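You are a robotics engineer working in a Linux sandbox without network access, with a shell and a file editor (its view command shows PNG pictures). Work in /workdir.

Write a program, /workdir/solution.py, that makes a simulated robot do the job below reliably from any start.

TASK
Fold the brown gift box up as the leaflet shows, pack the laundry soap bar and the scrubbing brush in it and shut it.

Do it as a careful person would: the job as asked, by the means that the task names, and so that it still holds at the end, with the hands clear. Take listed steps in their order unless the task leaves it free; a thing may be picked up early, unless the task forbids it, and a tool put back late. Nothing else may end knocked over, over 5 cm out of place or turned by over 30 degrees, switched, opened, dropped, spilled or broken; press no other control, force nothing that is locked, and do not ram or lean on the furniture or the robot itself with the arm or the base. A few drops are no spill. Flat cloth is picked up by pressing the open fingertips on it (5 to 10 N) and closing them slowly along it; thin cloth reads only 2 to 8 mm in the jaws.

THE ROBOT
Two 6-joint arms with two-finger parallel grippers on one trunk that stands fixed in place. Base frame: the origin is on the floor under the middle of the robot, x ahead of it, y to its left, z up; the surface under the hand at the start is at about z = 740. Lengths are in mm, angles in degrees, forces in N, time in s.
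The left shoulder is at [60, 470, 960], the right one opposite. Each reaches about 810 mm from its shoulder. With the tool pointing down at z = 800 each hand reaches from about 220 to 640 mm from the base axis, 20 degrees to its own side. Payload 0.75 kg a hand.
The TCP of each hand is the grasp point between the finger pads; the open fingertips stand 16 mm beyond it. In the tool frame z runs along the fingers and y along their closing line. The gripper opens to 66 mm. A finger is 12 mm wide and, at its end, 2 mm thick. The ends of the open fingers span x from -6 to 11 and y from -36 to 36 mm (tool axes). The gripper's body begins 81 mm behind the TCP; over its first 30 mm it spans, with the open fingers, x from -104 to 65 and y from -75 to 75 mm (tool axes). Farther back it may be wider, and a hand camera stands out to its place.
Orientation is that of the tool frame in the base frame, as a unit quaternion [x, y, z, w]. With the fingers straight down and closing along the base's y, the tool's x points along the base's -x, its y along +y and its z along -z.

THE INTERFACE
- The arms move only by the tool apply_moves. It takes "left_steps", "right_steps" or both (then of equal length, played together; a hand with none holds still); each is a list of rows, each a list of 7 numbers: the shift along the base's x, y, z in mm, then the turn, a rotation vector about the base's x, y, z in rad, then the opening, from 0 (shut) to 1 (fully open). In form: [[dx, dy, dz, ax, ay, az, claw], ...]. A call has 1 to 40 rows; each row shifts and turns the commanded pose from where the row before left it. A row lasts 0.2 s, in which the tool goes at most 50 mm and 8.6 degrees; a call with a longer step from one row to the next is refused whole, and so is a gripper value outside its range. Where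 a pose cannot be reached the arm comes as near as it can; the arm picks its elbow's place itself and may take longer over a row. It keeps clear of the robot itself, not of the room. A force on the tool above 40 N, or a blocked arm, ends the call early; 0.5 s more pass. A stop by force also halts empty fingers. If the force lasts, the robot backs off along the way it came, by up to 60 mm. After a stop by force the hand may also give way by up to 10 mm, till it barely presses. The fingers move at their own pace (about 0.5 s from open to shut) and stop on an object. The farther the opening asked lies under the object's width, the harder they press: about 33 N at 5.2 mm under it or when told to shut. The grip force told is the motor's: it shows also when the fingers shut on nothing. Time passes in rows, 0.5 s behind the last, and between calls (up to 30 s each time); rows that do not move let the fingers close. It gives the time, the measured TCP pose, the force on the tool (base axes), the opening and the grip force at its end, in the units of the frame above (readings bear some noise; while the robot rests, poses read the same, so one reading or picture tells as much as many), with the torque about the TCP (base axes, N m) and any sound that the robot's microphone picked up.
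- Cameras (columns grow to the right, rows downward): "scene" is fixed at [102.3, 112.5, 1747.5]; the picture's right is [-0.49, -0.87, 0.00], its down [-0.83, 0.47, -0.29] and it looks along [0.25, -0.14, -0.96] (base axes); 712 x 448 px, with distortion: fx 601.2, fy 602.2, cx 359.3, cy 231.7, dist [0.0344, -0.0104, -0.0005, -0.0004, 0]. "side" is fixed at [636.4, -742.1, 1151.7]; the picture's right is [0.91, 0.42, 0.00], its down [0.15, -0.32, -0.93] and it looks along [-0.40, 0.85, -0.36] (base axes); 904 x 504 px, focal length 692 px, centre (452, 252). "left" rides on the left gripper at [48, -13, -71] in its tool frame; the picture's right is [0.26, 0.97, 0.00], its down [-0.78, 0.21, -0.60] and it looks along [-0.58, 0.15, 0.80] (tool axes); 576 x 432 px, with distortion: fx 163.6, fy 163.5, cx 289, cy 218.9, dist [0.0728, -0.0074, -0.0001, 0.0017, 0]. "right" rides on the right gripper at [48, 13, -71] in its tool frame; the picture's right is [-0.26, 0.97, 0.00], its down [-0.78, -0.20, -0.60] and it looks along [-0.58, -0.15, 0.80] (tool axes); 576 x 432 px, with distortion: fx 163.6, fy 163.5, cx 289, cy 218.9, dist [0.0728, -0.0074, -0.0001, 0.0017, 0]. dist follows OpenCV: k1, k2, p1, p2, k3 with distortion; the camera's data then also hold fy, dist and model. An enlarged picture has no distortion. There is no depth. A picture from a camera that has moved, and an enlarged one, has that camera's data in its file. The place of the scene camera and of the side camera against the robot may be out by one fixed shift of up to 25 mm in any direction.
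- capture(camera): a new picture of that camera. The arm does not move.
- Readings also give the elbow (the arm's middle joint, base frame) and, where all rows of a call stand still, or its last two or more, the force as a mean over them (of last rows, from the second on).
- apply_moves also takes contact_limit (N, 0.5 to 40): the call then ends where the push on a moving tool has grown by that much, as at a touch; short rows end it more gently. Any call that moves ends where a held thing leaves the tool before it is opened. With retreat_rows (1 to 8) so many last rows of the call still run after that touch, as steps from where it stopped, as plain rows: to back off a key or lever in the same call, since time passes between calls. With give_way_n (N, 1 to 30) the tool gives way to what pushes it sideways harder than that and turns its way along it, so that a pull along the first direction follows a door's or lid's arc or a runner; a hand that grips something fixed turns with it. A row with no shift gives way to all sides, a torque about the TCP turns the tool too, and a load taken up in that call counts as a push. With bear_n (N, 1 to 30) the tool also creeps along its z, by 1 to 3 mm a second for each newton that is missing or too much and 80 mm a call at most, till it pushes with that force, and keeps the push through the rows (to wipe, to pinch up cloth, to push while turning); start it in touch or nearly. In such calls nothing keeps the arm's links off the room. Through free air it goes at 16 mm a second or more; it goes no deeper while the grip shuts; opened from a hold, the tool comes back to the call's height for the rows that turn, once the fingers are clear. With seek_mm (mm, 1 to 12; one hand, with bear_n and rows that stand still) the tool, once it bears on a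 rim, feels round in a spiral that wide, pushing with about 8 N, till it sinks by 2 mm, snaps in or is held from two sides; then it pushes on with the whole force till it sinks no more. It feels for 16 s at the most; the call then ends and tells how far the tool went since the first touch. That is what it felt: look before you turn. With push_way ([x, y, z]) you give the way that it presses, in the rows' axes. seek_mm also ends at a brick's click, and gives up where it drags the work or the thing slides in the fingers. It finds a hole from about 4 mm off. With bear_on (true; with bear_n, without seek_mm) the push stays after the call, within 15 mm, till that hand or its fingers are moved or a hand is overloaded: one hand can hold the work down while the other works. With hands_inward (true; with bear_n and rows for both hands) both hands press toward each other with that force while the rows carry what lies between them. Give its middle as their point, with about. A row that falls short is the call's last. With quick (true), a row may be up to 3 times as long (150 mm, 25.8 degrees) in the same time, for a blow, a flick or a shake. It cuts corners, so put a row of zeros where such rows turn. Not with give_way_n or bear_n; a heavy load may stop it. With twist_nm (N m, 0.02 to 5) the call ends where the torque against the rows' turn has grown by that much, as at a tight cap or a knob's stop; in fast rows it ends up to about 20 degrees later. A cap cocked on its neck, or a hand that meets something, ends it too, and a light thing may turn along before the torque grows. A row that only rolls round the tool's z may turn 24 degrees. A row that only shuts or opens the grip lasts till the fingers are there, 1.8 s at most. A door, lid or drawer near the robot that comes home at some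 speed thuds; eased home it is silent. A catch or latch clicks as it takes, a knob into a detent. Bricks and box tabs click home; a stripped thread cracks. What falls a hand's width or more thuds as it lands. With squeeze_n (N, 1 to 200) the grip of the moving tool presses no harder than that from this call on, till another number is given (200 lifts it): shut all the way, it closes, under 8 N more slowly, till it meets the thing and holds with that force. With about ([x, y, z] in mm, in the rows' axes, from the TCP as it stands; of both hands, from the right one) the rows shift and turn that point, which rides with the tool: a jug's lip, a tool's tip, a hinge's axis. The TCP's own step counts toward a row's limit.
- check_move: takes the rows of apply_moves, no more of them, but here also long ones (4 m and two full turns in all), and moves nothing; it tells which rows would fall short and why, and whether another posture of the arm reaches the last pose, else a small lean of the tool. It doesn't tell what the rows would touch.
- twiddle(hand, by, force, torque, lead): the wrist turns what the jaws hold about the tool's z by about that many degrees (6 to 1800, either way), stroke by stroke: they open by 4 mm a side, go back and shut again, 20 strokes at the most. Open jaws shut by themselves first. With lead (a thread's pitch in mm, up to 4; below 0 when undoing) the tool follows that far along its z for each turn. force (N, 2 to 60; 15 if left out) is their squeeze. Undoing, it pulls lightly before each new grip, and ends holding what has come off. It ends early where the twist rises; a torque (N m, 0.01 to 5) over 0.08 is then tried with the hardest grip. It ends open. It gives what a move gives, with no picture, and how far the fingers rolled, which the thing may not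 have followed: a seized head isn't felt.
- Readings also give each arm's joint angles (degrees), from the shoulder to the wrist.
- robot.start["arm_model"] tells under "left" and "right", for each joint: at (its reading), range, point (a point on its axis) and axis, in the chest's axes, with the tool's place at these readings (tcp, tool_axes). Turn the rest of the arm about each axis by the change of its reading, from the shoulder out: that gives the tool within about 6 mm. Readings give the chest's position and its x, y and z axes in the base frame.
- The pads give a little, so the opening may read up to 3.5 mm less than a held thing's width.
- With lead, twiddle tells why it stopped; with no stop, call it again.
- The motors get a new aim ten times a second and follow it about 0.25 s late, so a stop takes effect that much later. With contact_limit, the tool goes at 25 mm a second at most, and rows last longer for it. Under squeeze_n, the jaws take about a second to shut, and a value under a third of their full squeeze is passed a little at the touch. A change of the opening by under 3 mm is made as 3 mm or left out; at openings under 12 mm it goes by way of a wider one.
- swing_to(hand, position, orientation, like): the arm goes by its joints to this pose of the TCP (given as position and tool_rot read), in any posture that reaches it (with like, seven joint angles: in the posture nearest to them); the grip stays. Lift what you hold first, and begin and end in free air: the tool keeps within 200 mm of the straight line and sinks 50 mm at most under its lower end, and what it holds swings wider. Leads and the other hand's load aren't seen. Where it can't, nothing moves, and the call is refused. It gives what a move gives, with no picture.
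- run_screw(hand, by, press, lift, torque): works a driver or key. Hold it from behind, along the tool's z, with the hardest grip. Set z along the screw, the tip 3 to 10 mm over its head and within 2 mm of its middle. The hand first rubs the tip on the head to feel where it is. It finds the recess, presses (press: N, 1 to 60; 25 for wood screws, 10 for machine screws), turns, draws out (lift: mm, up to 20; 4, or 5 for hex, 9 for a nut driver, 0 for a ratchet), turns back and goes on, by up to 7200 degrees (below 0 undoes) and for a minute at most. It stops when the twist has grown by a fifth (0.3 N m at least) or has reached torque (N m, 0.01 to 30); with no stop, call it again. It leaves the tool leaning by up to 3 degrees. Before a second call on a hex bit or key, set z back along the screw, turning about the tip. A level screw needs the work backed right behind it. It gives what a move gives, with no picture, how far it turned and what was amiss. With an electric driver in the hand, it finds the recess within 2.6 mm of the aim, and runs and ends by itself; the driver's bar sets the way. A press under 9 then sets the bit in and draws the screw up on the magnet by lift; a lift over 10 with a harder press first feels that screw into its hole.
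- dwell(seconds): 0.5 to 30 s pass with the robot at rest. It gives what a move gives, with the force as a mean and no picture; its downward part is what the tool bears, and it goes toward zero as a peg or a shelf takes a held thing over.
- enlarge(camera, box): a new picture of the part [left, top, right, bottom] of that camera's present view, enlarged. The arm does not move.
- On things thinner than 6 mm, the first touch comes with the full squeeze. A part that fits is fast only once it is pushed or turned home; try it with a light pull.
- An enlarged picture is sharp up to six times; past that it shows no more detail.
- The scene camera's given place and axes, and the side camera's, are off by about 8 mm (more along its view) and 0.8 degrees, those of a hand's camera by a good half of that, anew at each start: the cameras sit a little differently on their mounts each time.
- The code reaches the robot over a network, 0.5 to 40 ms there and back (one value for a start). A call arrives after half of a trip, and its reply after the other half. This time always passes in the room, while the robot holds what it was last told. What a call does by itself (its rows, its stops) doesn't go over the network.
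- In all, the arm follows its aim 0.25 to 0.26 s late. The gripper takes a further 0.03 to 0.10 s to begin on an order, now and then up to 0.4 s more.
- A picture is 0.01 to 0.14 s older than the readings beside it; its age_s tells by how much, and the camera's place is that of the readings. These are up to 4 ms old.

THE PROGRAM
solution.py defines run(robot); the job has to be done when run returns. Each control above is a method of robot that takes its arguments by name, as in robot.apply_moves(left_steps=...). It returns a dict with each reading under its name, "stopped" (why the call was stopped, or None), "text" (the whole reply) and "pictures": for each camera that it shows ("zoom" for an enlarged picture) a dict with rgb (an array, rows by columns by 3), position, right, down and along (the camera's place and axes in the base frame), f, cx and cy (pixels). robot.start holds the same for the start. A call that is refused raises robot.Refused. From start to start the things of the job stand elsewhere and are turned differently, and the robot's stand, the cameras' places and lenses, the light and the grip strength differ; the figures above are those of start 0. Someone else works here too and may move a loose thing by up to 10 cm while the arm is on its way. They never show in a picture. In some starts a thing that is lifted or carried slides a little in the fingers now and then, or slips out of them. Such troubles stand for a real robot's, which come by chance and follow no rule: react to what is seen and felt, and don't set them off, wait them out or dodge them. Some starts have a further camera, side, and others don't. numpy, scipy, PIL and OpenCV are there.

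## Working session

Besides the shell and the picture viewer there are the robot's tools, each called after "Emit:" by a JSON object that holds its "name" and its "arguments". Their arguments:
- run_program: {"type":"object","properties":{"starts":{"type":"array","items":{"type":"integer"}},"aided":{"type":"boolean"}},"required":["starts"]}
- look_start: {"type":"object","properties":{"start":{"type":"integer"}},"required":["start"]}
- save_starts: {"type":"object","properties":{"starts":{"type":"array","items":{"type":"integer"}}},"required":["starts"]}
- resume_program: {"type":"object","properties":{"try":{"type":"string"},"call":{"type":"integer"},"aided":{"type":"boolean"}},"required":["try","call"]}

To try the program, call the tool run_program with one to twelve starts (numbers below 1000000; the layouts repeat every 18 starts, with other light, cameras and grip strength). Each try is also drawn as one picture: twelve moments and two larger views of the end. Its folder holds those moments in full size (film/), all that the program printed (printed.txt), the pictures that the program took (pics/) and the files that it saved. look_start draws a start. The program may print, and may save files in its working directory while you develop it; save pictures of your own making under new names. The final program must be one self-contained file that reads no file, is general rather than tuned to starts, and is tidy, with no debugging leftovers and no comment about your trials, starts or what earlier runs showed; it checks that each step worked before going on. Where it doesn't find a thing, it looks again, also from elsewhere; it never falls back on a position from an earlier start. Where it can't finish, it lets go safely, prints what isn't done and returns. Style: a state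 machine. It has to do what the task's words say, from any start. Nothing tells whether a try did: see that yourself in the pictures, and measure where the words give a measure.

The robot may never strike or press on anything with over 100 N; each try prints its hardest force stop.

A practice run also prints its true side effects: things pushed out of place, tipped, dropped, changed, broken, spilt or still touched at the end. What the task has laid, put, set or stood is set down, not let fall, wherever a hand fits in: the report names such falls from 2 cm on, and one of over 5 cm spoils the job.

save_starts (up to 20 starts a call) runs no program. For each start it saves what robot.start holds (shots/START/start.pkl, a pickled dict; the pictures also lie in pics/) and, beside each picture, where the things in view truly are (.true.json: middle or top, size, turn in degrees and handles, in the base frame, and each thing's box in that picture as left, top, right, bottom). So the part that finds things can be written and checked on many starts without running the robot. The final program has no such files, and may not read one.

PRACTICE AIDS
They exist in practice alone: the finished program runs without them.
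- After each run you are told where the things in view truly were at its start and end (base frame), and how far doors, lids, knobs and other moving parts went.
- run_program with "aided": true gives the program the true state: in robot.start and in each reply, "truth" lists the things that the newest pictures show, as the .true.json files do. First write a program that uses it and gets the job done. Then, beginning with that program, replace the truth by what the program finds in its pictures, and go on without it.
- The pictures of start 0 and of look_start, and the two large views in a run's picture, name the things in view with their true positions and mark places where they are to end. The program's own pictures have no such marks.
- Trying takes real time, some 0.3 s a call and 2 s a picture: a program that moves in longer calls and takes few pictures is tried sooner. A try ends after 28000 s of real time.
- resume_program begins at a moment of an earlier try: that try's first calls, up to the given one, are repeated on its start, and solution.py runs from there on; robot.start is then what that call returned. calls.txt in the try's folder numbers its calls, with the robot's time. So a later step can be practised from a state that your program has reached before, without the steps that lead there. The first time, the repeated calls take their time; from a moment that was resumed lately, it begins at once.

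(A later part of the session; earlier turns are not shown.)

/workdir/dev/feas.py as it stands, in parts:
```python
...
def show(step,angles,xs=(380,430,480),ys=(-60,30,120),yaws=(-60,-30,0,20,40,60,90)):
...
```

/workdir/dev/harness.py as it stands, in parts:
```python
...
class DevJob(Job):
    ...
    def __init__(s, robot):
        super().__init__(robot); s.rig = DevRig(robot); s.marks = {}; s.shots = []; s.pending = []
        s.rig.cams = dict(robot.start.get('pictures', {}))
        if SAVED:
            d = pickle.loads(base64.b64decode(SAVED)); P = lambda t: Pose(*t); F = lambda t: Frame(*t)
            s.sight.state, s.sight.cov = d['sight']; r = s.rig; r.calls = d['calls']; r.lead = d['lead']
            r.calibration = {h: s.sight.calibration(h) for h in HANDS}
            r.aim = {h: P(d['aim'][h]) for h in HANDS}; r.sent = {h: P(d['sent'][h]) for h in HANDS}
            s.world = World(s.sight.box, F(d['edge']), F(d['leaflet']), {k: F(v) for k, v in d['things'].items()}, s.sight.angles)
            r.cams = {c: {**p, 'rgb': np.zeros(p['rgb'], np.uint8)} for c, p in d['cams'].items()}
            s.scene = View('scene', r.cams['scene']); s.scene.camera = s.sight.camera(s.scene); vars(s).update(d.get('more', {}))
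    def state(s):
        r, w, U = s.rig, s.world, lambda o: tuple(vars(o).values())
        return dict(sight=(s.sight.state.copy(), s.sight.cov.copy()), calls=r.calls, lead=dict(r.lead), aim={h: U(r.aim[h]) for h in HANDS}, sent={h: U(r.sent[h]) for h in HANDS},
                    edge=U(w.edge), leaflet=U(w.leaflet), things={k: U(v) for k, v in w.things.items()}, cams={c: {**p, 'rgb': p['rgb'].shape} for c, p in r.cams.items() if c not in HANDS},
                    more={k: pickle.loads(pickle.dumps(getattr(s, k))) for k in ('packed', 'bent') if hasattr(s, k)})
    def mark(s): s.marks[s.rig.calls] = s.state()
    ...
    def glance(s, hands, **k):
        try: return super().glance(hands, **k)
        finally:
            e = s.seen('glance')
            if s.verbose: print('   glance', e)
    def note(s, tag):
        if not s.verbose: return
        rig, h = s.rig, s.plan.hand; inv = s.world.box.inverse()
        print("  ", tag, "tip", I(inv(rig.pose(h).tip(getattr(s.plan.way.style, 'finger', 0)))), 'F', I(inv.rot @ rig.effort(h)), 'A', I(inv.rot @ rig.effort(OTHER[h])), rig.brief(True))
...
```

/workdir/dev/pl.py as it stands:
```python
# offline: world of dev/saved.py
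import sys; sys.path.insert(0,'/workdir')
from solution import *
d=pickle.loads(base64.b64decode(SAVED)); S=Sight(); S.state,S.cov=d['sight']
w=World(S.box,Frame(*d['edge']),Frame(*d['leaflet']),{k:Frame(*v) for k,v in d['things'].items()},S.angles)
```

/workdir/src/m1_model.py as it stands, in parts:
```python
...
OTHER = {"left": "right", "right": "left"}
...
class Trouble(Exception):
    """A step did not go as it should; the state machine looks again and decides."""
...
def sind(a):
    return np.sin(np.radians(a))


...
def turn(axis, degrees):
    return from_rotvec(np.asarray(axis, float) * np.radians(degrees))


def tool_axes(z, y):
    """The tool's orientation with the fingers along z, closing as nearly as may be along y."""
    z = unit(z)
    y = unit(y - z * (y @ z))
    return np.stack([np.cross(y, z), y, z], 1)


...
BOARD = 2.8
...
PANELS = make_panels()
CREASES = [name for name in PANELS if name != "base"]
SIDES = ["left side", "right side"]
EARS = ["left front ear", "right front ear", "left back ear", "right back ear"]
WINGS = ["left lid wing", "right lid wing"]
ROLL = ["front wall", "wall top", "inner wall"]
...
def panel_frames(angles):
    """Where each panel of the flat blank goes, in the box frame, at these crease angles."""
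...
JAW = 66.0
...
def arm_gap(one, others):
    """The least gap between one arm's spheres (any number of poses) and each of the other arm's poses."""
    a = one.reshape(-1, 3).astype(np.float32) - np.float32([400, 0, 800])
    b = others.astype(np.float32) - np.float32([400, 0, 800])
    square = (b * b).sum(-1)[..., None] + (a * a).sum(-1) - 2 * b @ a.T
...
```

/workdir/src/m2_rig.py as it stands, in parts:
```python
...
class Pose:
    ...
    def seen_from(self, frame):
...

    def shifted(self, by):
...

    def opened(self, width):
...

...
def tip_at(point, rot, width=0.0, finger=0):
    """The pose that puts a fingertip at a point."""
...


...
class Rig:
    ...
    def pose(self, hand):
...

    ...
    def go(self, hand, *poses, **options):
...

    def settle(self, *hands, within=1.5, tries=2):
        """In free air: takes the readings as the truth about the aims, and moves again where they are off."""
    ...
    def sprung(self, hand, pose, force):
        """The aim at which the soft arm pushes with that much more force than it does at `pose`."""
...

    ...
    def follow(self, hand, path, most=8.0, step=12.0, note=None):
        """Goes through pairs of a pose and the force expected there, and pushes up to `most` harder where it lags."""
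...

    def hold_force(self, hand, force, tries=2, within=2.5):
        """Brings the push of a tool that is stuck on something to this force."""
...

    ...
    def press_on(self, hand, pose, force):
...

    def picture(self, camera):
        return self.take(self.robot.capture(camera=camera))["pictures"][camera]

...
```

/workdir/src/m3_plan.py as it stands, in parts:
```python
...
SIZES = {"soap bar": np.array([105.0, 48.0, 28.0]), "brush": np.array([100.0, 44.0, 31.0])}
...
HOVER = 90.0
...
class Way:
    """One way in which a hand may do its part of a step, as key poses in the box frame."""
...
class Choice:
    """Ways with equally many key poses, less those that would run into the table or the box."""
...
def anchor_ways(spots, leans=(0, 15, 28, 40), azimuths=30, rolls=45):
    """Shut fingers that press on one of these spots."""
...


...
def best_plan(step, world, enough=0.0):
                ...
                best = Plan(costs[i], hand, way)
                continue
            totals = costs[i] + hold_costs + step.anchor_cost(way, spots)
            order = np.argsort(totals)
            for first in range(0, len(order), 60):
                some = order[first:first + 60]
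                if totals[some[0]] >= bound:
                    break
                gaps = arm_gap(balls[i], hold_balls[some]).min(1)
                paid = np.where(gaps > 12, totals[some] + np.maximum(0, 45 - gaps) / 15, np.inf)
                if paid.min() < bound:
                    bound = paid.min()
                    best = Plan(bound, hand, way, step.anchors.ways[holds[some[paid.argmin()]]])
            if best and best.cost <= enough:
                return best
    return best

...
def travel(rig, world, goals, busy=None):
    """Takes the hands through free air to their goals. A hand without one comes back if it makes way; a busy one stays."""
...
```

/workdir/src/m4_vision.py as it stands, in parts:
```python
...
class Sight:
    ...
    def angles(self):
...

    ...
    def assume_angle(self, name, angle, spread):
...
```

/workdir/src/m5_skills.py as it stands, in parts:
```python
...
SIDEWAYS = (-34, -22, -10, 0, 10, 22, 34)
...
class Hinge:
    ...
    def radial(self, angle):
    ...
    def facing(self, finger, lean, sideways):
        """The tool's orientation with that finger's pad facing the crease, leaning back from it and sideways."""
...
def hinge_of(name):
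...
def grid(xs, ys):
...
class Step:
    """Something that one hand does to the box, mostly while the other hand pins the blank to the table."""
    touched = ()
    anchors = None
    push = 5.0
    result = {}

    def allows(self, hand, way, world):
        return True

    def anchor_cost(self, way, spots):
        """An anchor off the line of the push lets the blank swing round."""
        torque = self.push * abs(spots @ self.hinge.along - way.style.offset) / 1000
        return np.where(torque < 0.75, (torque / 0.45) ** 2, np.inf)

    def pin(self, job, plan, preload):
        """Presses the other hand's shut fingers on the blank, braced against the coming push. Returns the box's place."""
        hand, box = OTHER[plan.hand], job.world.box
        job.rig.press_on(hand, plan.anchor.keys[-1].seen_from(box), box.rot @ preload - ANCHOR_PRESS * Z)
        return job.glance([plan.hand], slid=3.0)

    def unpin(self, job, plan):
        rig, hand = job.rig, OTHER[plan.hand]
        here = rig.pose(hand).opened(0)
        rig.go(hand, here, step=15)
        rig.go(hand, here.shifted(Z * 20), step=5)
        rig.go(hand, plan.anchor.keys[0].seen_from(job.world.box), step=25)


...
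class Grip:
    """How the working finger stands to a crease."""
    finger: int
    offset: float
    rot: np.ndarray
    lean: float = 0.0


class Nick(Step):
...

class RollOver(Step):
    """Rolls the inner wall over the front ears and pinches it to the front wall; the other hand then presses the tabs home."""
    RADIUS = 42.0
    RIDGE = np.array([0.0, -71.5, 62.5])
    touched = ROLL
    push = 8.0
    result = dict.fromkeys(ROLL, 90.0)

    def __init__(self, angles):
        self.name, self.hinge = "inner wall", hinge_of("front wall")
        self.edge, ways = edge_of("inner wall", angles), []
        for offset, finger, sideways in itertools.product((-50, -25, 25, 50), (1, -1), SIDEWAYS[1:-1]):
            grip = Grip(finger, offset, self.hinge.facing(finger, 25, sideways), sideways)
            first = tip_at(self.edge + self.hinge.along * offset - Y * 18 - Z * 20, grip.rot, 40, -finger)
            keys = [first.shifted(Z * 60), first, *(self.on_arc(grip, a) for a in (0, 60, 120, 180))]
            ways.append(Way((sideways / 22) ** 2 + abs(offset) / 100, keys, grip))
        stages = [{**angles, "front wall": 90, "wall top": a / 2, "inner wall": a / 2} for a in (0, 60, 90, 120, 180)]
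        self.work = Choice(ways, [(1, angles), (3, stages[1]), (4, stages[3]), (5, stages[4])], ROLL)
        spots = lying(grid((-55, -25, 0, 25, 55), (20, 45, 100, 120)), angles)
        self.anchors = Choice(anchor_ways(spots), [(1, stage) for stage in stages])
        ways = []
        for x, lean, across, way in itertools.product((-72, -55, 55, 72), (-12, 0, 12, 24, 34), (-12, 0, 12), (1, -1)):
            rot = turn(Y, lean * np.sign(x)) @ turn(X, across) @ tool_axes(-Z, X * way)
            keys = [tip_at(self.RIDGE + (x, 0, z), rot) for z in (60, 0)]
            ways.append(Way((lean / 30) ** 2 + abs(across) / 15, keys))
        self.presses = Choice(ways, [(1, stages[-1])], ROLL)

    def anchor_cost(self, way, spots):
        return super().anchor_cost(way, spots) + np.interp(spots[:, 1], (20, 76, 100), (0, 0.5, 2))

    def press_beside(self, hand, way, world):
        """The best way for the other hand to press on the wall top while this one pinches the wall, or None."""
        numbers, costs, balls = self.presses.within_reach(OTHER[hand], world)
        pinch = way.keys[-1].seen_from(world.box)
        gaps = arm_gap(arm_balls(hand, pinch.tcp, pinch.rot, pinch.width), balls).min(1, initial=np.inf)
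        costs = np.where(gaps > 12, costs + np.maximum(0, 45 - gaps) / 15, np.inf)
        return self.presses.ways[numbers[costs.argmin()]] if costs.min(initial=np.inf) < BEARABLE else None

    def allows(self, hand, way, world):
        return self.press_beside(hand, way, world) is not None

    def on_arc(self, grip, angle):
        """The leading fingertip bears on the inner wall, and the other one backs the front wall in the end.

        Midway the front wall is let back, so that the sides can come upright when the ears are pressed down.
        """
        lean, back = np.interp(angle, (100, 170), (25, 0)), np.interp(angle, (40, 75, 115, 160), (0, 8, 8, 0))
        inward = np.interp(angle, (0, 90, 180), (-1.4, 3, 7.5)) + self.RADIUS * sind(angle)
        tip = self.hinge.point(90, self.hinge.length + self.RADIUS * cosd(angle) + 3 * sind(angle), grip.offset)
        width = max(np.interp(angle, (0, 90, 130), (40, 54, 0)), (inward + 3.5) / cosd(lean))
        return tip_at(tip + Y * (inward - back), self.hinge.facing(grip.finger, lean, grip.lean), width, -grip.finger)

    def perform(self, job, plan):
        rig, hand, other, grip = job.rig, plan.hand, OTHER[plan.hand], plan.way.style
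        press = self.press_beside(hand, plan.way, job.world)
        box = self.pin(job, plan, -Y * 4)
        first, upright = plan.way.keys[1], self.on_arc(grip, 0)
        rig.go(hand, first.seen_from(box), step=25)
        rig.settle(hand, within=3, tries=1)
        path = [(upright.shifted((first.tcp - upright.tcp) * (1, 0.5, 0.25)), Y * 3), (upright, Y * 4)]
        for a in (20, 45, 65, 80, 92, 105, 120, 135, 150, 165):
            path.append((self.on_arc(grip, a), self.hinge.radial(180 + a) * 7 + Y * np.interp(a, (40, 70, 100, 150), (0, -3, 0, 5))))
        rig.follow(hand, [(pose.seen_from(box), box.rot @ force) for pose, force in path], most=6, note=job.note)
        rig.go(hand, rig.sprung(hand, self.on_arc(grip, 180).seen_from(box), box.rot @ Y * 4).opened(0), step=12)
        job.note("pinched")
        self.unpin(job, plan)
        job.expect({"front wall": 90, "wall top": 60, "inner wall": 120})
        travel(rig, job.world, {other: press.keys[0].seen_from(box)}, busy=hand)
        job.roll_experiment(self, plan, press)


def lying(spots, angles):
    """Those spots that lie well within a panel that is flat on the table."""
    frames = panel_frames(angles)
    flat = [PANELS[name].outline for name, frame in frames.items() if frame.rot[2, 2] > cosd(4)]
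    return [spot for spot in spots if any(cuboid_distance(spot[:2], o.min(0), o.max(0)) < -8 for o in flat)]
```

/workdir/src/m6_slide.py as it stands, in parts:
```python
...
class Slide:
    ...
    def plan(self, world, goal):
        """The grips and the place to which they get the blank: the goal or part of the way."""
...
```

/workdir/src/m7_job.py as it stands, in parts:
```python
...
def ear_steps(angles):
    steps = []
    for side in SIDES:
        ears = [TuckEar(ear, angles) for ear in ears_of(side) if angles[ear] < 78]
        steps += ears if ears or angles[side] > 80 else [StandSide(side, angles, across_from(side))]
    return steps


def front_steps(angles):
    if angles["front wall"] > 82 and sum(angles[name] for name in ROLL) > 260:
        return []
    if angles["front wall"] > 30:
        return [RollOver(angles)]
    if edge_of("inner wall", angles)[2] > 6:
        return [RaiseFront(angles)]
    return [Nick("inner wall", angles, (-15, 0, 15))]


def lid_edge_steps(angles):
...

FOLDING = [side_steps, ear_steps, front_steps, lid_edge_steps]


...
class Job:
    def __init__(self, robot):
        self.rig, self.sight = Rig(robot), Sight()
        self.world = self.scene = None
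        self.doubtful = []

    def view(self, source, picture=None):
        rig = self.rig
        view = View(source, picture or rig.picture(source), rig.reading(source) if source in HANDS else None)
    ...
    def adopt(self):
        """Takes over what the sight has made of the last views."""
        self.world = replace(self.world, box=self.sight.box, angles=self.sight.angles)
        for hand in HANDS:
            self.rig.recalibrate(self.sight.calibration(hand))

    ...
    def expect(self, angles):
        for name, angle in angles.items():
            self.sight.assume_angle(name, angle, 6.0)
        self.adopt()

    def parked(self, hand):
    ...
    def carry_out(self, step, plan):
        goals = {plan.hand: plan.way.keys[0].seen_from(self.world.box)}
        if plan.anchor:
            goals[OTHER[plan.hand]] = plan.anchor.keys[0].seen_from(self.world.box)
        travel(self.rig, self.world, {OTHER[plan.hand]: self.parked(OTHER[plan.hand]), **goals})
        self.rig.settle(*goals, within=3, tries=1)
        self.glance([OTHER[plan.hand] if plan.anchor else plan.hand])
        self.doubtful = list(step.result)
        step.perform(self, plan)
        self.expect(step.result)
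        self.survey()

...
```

```bash
cd /workdir && cp -r src src_bak_053 && python3 - <<'EOF'
s=open('src/m5_skills.py').read()
a=s.index('class RollOver(Step)'); b=s.index('def lying(spots')
new='''class RollOver(Step):
    """Rolls the inner wall over the front ears and pinches it to the front wall, low down, till its tabs catch."""
    # The inner wall's direction; the leading fingertip's y and z, the tool's lean and opening; the push along y and z.
    PATH = np.array([(20, -135, 80, 25, 30, 1, 0), (60, -110, 95, 25, 30, 3, 0), (90, -80, 100, 25, 30, 4, 0),
                     (110, -62, 98, 22, 34, 4, -1), (130, -45, 89, 15, 42, 2, -3), (160, -33, 76, 8, 52, 0, -4),
                     (180, -27, 60, 3, 60, 0, -6), (195, -27, 47, 0, 60, -1, -6), (210, -30, 35, 0, 58, -3, -5),
                     (225, -37, 25, 0, 50, -4, -4), (240, -46, 17, 0, 42, -5, -2), (252, -54, 14, 0, 34, -6, 0)], float)
    touched = [*ROLL, *EARS[:2]]
    push = 8.0
    result = {"front wall": 90.0, "wall top": 75.0, "inner wall": 105.0, "tabs": 0}

    def __init__(self, angles):
        self.name, self.hinge = "inner wall", hinge_of("front wall")
        direction = sum(angles[name] for name in ROLL)
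        self.path = self.PATH[min(max(np.searchsorted(self.PATH[:, 0], direction - 28) - 1, 0), 6):].copy()
        leaning = self.hinge.length * (self.hinge.radial(min(angles["front wall"], 90)) - Z)
        self.path[:, 1:3] += np.outer(np.interp(self.path[:, 0] - self.path[0, 0], (25, 70), (1, 0)), leaning[1:])
        ways, rows = [], [0, 2, len(self.path) // 2, -3, -1]
        for offset, finger, sideways in itertools.product((-45, -22, 0, 22, 45), (1, -1), SIDEWAYS[1:-1]):
            grip = Grip(finger, offset, None, sideways)
            keys = [self.at(grip, *self.path[row, 1:5]) for row in rows]
            ways.append(Way((sideways / 22) ** 2 + abs(offset) / 100, [keys[0].shifted(Z * 65), *keys], grip))
        rolled = {**angles, **self.result}
        self.work = Choice(ways, [(1, angles), (4, rolled), (5, rolled)], self.touched)
        upright = {**angles, "front wall": 90.0}
        self.anchors = Choice(anchor_ways(lying(grid((-55, -25, 0, 25, 55), (20, 45, 100, 120)), angles)), [(1, upright), (1, rolled)])

    def at(self, grip, y, z, lean, width):
        return tip_at(np.array([grip.offset, y, z]), self.hinge.facing(grip.finger, lean, grip.lean), width, -grip.finger)

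    def anchor_cost(self, way, spots):
        return super().anchor_cost(way, spots) + 0.7 * (spots[:, 1] > 76)

    def perform(self, job, plan):
        rig, hand, grip = job.rig, plan.hand, plan.way.style
        box = self.pin(job, plan, -Y * 3)
        rig.go(hand, plan.way.keys[1].seen_from(box), step=25)
        rig.settle(hand, within=3, tries=1)
        path = [(self.at(grip, *row[1:5]).seen_from(box), box.rot @ (0, *row[5:])) for row in self.path[1:]]
        rig.follow(hand, path, most=6, note=job.note)
        rig.go(hand, rig.sprung(hand, self.at(grip, -60, 14, 0, 18).seen_from(box), box.rot @ (0, -4, 2)).opened(0), step=12)
        for force in ((-7, 5), (-3, 2), (-11, 6), (-4, 2), (-13, 7)):
            rig.hold_force(hand, box.rot @ (0, *force), tries=1, within=0)
            job.note(f"pinch {rig.pose(hand).width:.1f}")
            if rig.pose(hand).width < 10:
                break
        for force in ((3, -6), (-4, -7), (0, -7)):
            rig.hold_force(hand, box.rot @ (0, *force), tries=1, within=0)
            job.note("down")
        here = rig.pose(hand)
        rig.go(hand, *[rig.aim[hand].opened(here.width + 5)] * 2, stuck=True)
        job.note("eased")
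        wide = tip_at(here.tip(grip.finger) + box.rot @ (0, -9, 3), here.rot, 60, grip.finger)
        rig.go(hand, here.opened(24), wide, wide.shifted(Z * 85), step=16)
        self.unpin(job, plan)


RIDGE = np.array([0.0, -72.0, 60.5])


def ridge_ways(leans, most_across):
    """Shut fingers that press on the top of the front wall, with their breadth across it."""
    ways = anchor_ways([RIDGE + X * x for x in (-55, -28, 0, 28, 55)], leans, 30, 30)
    return [way for way in ways if abs(way.keys[1].rot[1, 0]) > 0.55 and abs(way.keys[1].rot[1, 2]) < sind(most_across)]


class PressTabs(Step):
    """Presses the rolled wall down and rocks it a little, so that its tabs click into their slots."""
    name = "tabs"
    touched = [*ROLL, *EARS[:2]]
    result = {"tabs": 1}

    def __init__(self, angles):
        self.work = Choice(ridge_ways((0, 14, 27), 15), [(1, angles)], self.touched)

    def perform(self, job, plan):
        rig, hand, box = job.rig, plan.hand, job.world.box
        rig.press_on(hand, plan.way.keys[1].seen_from(box), -25 * Z)
        for push in (-5, 10, -10, 10, -5):
            rig.push(hand, box.rot @ Y * push)
        job.note("rocked")
        rig.lift_off(hand, 60)
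        if "click" not in rig.heard:
            raise Trouble("the tabs did not click")
        job.expect(dict.fromkeys(ROLL, 90.0))


class RaiseBack(Step):
    """Takes the standing flap between the fingers, and draws the lid and the back wall up by it."""
    name = "back wall"
    touched = ["lid flap"]
    REST = 48.0

    def __init__(self, angles):
        self.angles, self.result, ways = angles, {"back wall": self.REST, "lid": 0.0, "lid flap": 86.0}, []
        self.hinge, self.start = hinge_of("back wall"), max(0.0, angles["back wall"])
        for offset, finger, sideways, top in itertools.product((-40, 0, 40), (1, -1), SIDEWAYS, (86, 68)):
            grip = Grip(finger, offset, None, sideways, top)
            keys = [self.at(grip, a) for a in np.linspace(self.start, top, 4)]
            hover = keys[0].shifted(-keys[0].rot[:, 2] * 70)
            ways.append(Way((sideways / 26) ** 2 + (86 - top) / 15, [hover.opened(44), keys[0].opened(44), *keys[1:]], grip))
        stages = [self.stage(a) for a in np.linspace(self.start, 86, 4)]
        self.work = Choice(ways, [(1, angles)], self.touched)
        self.anchors = Choice(anchor_ways(grid((-45, -20, 0, 20, 45), (-25, 0, 25))), [(key, stage) for stage in stages for key in (0, 1)])

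    def stage(self, angle):
        """The hand cannot lean as far as the flap would turn, so the flap opens a little on the way."""
        lean = np.interp(angle, (0, 45, 86), (self.angles["lid flap"] - 90, 30, 38))
        return {**self.angles, "back wall": angle, "lid": 0.0, "lid flap": 90 + lean - angle}

    def at(self, grip, angle):
        flap = panel_frames(self.stage(angle))["lid flap"]
        rot = flap.rot @ turn(Z, grip.lean) @ tool_axes(-Y, Z * grip.finger)
        return tip_at(flap((grip.offset, PANELS["lid flap"].at + 24, BOARD / 2)), rot)

    def anchor_cost(self, way, spots):
        return (25 - spots[:, 1]) / 70 + abs(spots[:, 0]) / 150

    def perform(self, job, plan):
        rig, hand, grip = job.rig, plan.hand, plan.way.style
        box = self.pin(job, plan, np.zeros(3))
        rig.go(hand, plan.way.keys[1].seen_from(box), step=25)
        rig.settle(hand, within=2, tries=1)
        rig.go(hand, *[rig.aim[hand].opened(0)] * 4)
        job.note(f"gripped {rig.pose(hand).width:.1f}")
        for part in (np.linspace(self.start, grip.top, 10)[1:], np.linspace(grip.top, self.REST, 5)[1:]):
            rig.go(hand, *(self.at(grip, a).seen_from(box) for a in part), step=20)
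            job.note(f"raised {rig.pose(hand).width:.1f}")
        here = rig.aim[hand].opened(40)
        rig.go(hand, here, here, here.shifted(-here.rot[:, 2] * 55), step=20)
        self.unpin(job, plan)


class ShutLid(Step):
    """Brings the lid over with one finger, while the finger next to it keeps the flap turned in till it is inside the wall."""
    name = "lid"
    touched = ["lid", "lid flap"]
    result = {"back wall": 90.0, "lid": 90.0, "lid flap": 92.0}
    shared = 5
    UNPINNED, ENTERED = 138.0, 168.0

    def __init__(self, angles):
        self.angles, self.hinge, ways = angles, hinge_of("back wall"), []
        self.start = angles["back wall"] + angles["lid"]
        turns = [*np.linspace(self.start, max(self.UNPINNED, self.start), 4)[1:], self.ENTERED, 180.0]
        for offset, finger, lean, sideways in itertools.product((-35, 0, 35), (1, -1), (10, 25), SIDEWAYS[1:-1]):
            grip = Grip(finger, offset, None, sideways, lean)
            outside = self.at(grip, self.start).shifted(-self.hinge.radial(self.start + 90) * 14)
            keys = [outside.shifted(-outside.rot[:, 2] * 60), outside, *(self.at(grip, a) for a in turns)]
            ways.append(Way((sideways / 22) ** 2 + abs(offset) / 100 + (25 - lean) / 30, keys, grip))
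        self.work = Choice(ways, [(1, angles), *enumerate(map(self.stage, turns[:-1]), 2)], self.touched)
        self.anchors = Choice(ridge_ways((14, 27, 40), 42), [(key, self.stage(self.UNPINNED)) for key in (0, 1)], [*ROLL, *EARS[:2]])

    def stage(self, direction):
        """The creases when the lid points this way: the back wall comes upright before the lid bends much."""
        back = min(90.0, direction - max(self.angles["lid"], np.interp(direction - self.start, (0, 15), (0, 9))))
        flap = np.interp(direction, (125, 150, self.ENTERED, 180), (self.angles["lid flap"], 116, 116, 92))
        return {**self.angles, "back wall": back, "lid": direction - back, "lid flap": flap}

    def at(self, grip, direction):
        """The rear finger bears on the lid's edge, later on its face; the front finger comes to bear on the flap."""
        frames = panel_frames(self.stage(direction))
        lean = np.interp(direction, (60, 135, 158, self.ENTERED, 174), (grip.top, 0, -20, -22, 0))
        rot = self.hinge.facing(grip.finger, lean, grip.lean)
        corner = frames["lid"]((grip.offset, PANELS["lid flap"].at, 0))
        tip = corner - self.hinge.radial(max(84 - lean, direction)) * np.interp(direction, (70, 125, 158), (14, 28, 42))
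        across, flap = -rot[:, 1] * grip.finger, frames["lid flap"]
        width = (flap((0, 300, 0)) - tip) @ flap.rot[:, 2] / min(across @ flap.rot[:, 2], -0.1)
        return tip_at(tip, rot, np.interp(direction, (125, 145, self.ENTERED, 174), (JAW, width, width, JAW)).clip(0, JAW), grip.finger)

    def anchor_cost(self, way, spots):
        return (abs(spots[:, 0] + way.style.offset) / 90) ** 2

    def perform(self, job, plan):
        rig, hand, other, grip = job.rig, plan.hand, OTHER[plan.hand], plan.way.style
        rig.press_on(other, plan.anchor.keys[1].seen_from(job.world.box), -17 * Z)
        box = job.glance([hand], slid=3.0)
        rig.go(hand, plan.way.keys[1].seen_from(box), step=25)
        rig.settle(hand, within=3, tries=1)
        for part in np.array_split(np.arange(self.start, self.UNPINNED + 1, 8), 3):
            rig.go(hand, *(self.at(grip, a).seen_from(box) for a in part), step=20)
            job.note("over")
        rig.lift_off(other, 30)
        travel(rig, job.world, {other: job.parked(other)}, busy=hand)
        job.note("free"); job.mark()
        path = [(self.at(grip, a).seen_from(box), -Z * 3) for a in (146, 153, 158, 161, 164, self.ENTERED, 174, 180)]
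        rig.follow(hand, path, most=3, note=job.note)
        for f in (12, 20, 26):
            rig.hold_force(hand, -Z * f, tries=1); job.note("press")
        rig.lift_off(hand, 70)


'''
s=s[:a]+new+s[b:]
s=s.replace('''    rot: np.ndarray
    lean: float = 0.0
''','''    rot: np.ndarray
    lean: float = 0.0
    top: float = 0.0
''')
s=s.replace('''    anchors = None
    push = 5.0
''','''    anchors = None
    shared = None
    push = 5.0
''')
s=s.replace('''        rig, hand = job.rig, OTHER[plan.hand]
        here = rig.pose(hand).opened(0)
        rig.go(hand, here, step=15)
        rig.go(hand, here.shifted(Z * 20), step=5)
        rig.go(hand, plan.anchor.keys[0].seen_from(job.world.box), step=25)
''','''        job.rig.lift_off(OTHER[plan.hand], HOVER - 20)
''')
open('src/m5_skills.py','w').write(s)

s=open('src/m2_rig.py').read()
s=s.replace('''    def picture(self, camera):''','''    def lift_off(self, hand, height):
        """Takes the load off a pressing tool, and raises it, slowly at first."""
        here = self.pose(hand).opened(self.aim[hand].width)
        rising = [here.shifted(Z * z) for z in (0, 5, 10, 20, height)]
        self.go(hand, *rising, step=22)

    def picture(self, camera):''')
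open('src/m2_rig.py','w').write(s)

s=open('src/m3_plan.py').read()
s=s.replace("gaps = arm_gap(balls[i], hold_balls[some]).min(1)","gaps = arm_gap(balls[i, :step.shared], hold_balls[some]).min(1)")
open('src/m3_plan.py','w').write(s)

s=open('src/m7_job.py').read()
s=s.replace('''    if angles["front wall"] > 82 and sum(angles[name] for name in ROLL) > 260:
        return []
''','''    if angles["front wall"] > 82 and sum(angles[name] for name in ROLL) > 258:
        return [] if angles["tabs"] else [PressTabs(angles)]
''')
s=s.replace('''FOLDING = [side_steps, ear_steps, front_steps, lid_edge_steps]
''','''def back_steps(angles):
    return [RaiseBack(angles)] if angles["back wall"] < 25 else []


def lid_steps(angles):
    return [ShutLid(angles)] if angles["back wall"] + angles["lid"] < 172 else []


FOLDING = [side_steps, ear_steps, front_steps, lid_edge_steps, back_steps, lid_steps]
''')
s=s.replace('''        self.doubtful = []

    def view''','''        self.doubtful = []
        self.done = {"tabs": 0, **dict.fromkeys(SIZES, 0)}

    def view''')
s=s.replace("box=self.sight.box, angles=self.sight.angles)","box=self.sight.box, angles={**self.sight.angles, **self.done})")
s=s.replace('''            self.sight.assume_angle(name, angle, 6.0)
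''','''            if name in CREASES:
                self.sight.assume_angle(name, angle, 6.0)
            else:
                self.done[name] = angle
''')
s=s.replace("self.doubtful = list(step.result)","self.doubtful = [name for name in step.result if name in CREASES]")
s=s.replace("angles[side] > 80 else","angles[side] > 83 else")
open('src/m7_job.py','w').write(s)

s=open('dev/harness.py').read()
s=s.replace("for k in ('packed', 'bent')","for k in ('done',)")
s=s.replace("vars(s).update(d.get('more', {}))","vars(s).update(d.get('more', {})); s.adopt()")
open('dev/harness.py','w').write(s)
s=open('dev/pl.py').read()
s=s.replace("S.angles)","{**S.angles,'tabs':0,'soap bar':0,'brush':0,**d.get('more',{}).get('done',{})})")
open('dev/pl.py','w').write(s)
EOF
cat > dev/feas2.py <<'EOF'
from feas import *
A={k:0.0 for k in CREASES}; A.update({k:87.0 for k in SIDES}); A.update({k:92.0 for k in EARS}); A.update({'front wall':38,'inner wall':9,'tabs':0})
Y_=(-120,-90,-60,-30,0,30,60,90,120,150,180,210); P=dict(xs=(330,400,470),ys=(0,110),yaws=Y_)
which=sys.argv[1:]
def sh(step):
    if not which or type(step).__name__ in which: show(step,A,**P)
sh(RollOver(A)); A.update(dict.fromkeys(ROLL,90.0)); sh(PressTabs(A))
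for k in range(2):
    for st in lid_edge_steps(A): sh(st); A={**A,**st.result}
A.update(dict.fromkeys((*WINGS,'lid flap'),96.0))
st=RaiseBack(A); sh(st); A={**A,**st.result}
sh(ShutLid(A))
EOF
dev/build.sh && cd dev && timeout 500 python3 feas2.py
```

```text
RollOver inner wall 46 2094
330   -    -    -   2.1r 1.0r 0.9r 3.0r  -   3.0l 0.9l 1.0l 2.1l|  -    -    -   3.1r 2.2r 1.9r 5.4r  -   1.9l 0.9l 0.9l 2.3l|
400   -    -    -   1.7r 0.9r 0.9r 4.6r  -   4.6l 0.9l 0.9l 1.7l|  -    -    -    -   2.9r 2.4r  -    -   2.7l 0.9l 0.9l 1.8l|
470  3.0l  -   3.0r 2.2r 1.2r 1.4r  -    -    -   1.4l 1.2l 2.2l| 4.8l  -    -    -    -   4.0r  -    -    -   1.1l 1.3l 2.2l|
1.6s
PressTabs tabs 570 None
330  0.0l 0.0l 0.0l 0.0r 0.0r 0.0r 0.0r 0.1l 0.0l 0.0l 0.0l 0.0l| 0.0l 0.0l 0.0l 0.0l 0.0l 0.0l 0.0l 0.0l 0.0l 0.0l 0.0l 0.0l|
400  0.0l 0.0l 0.0l 0.0r 0.0r 0.0r 0.1r 0.2l 0.1l 0.0l 0.0l 0.0l| 0.0l 0.0l 0.0l 0.0l 0.0l 0.2l 0.2l 0.0l 0.0l 0.0l 0.0l 0.0l|
470  0.1l 0.1l 0.1r 0.2r 0.0r 0.2r 0.3r 0.8l 0.3l 0.2l 0.0l 0.2l| 0.0l 0.0l 0.0l 0.0l 0.2l 0.5l 0.7l 0.2l 0.0l 0.0l 0.0l 0.0l|
0.4s
Nick left lid wing 36 None
330   -    -   2.4l 1.3l  -    -    -    -    -   1.1r 1.3r  -  | 3.5l 2.4l 1.1l 1.6l  -    -    -    -    -   1.1r 1.2r 4.9l|
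400   -    -    -   1.1l 1.4l  -    -   2.7r 1.3r 1.1r 1.6r  -  |  -   4.5l 2.1l 1.3l 1.5l  -    -    -   1.3r 1.1r 2.8r  -  |
470   -    -    -    -   1.1l 1.6l 1.9l 1.2r 1.1r 1.1r 4.5r  -  |  -    -   4.7l 1.3l 1.3l 1.6l 1.8l 1.7l 1.1r 1.1r  -    -  |
0.1s
Nick right lid wing 36 None
330  2.4r  -    -    -   1.3l 1.1l  -    -    -    -    -   1.3r|  -    -    -   2.4l 1.5l 1.3l  -    -    -    -    -   1.3r|
400   -    -    -    -   1.6l 1.1l 1.3l 2.7l  -    -   1.4r 1.1r|  -    -    -    -   1.5l 1.3l 1.3l 3.4l  -    -   1.2r 3.8r|
470   -    -    -    -   4.5l 1.1l 1.1l 1.2l 1.9r 1.6r 1.1r  -  |  -    -    -    -   2.6l 1.1l 1.1l 1.3l 1.8l 1.7r 1.3r  -  |
0.1s
Nick lid flap 42 None
330  1.7r  -   1.7l 0.0l 0.2l 1.8l  -    -    -   1.8r 0.2r 0.0r|  -    -   0.7l 0.0l 0.2l 1.8l  -    -    -   1.8r 0.0r 0.2r|
400   -    -    -   0.2l 0.0l 0.6l  -    -    -   0.6r 0.0r 0.2r|  -    -    -   0.0l 0.0l 0.6l  -    -    -   0.2r 0.0r 0.5r|
470   -    -    -   0.4l 0.0l 0.2l  -    -    -   0.2r 0.0r 0.4r|  -    -    -   0.4l 0.0l 0.2l  -    -    -   0.0r 0.4r 1.4r|
0.1s
Fold left lid wing 108 2473
330   -   1.9l 2.8l 6.1l  -    -    -    -    -   3.1r 3.1r  -  | 1.4l 2.9l  -    -    -    -    -    -    -   2.2r 2.2r  -  |
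400   -   4.6l  -    -    -    -    -   3.8r 1.6r 1.9r  -    -  | 3.9l  -    -    -    -    -    -   2.8r 1.6r 0.9r  -    -  |
470   -    -    -    -    -    -   2.3r 0.8r 0.7r 1.6r  -    -  |  -    -    -    -    -    -    -   0.7r 0.7r 0.8r  -    -  |
1.0s
Fold right lid wing 108 2473
330  2.8r 1.9r  -    -   3.1l 3.1l  -    -    -    -    -   6.1r| 1.2r  -    -    -    -    -    -    -    -    -    -   3.8r|
400   -   4.6r  -    -    -   1.9l 1.6l 3.8l  -    -    -    -  | 3.8r  -    -    -    -    -   3.6l  -    -    -    -   3.8r|
470   -    -    -    -    -   1.6l 0.7l 0.8l 2.3l  -    -    -  |  -    -    -    -    -    -   1.9l 0.7l 2.9l  -   2.6l 5.9r|
0.8s
Fold lid flap 124 1141
330  2.4r  -   2.4l 0.2l 0.3l  -    -    -    -    -   0.3r 0.2r|  -    -   4.0l  -   2.7l  -    -    -    -    -   0.1r 0.0r|
400   -    -    -   0.9l 0.4l 1.2l  -    -    -   1.2r 0.4r 0.9r|  -    -    -    -    -    -    -    -    -   0.7r 0.0r 0.3r|
470   -    -    -   2.8l 1.7l 1.1l  -    -    -   1.1r 1.7r 2.8r|  -    -    -    -    -    -    -    -    -   0.6r 0.2r 0.9r|
0.4s
RaiseBack back wall 84 298
330  2.2r  -   2.2l 2.1l 1.9l 3.1l  -    -    -   3.1r 1.9r 2.1r| 3.3r 4.1l 2.0l 2.8l 2.2l 3.0l  -    -    -    -   4.5r 2.9r|
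400  2.8r  -   2.8l 2.3l 2.0l 4.7l  -    -    -   4.7r 2.0r 2.3r| 5.3r  -   2.7l 5.4l 3.6l 4.0l  -    -    -    -    -   3.5r|
470   -    -    -   3.1l 3.7l  -   5.9l  -   5.9r  -   3.7r 3.1r|  -    -    -    -    -    -    -    -    -    -    -   5.7r|
0.6s
ShutLid lid 60 265
330  3.5r  -   3.5l 2.4l  -    -    -    -    -    -    -   2.4r| 4.2r  -   3.8l 2.5l 2.5l 4.1l 1.9l 4.7l  -    -    -    -  |
400  3.4r  -   3.4l 2.6l  -    -    -    -    -    -    -   2.6r|  -    -   3.5l 2.3l 2.8l  -    -    -    -    -    -    -  |
470   -    -    -    -    -    -    -    -    -    -    -    -  |  -    -   4.3l 2.6l 5.9l  -    -    -    -    -    -    -  |
0.6s
```

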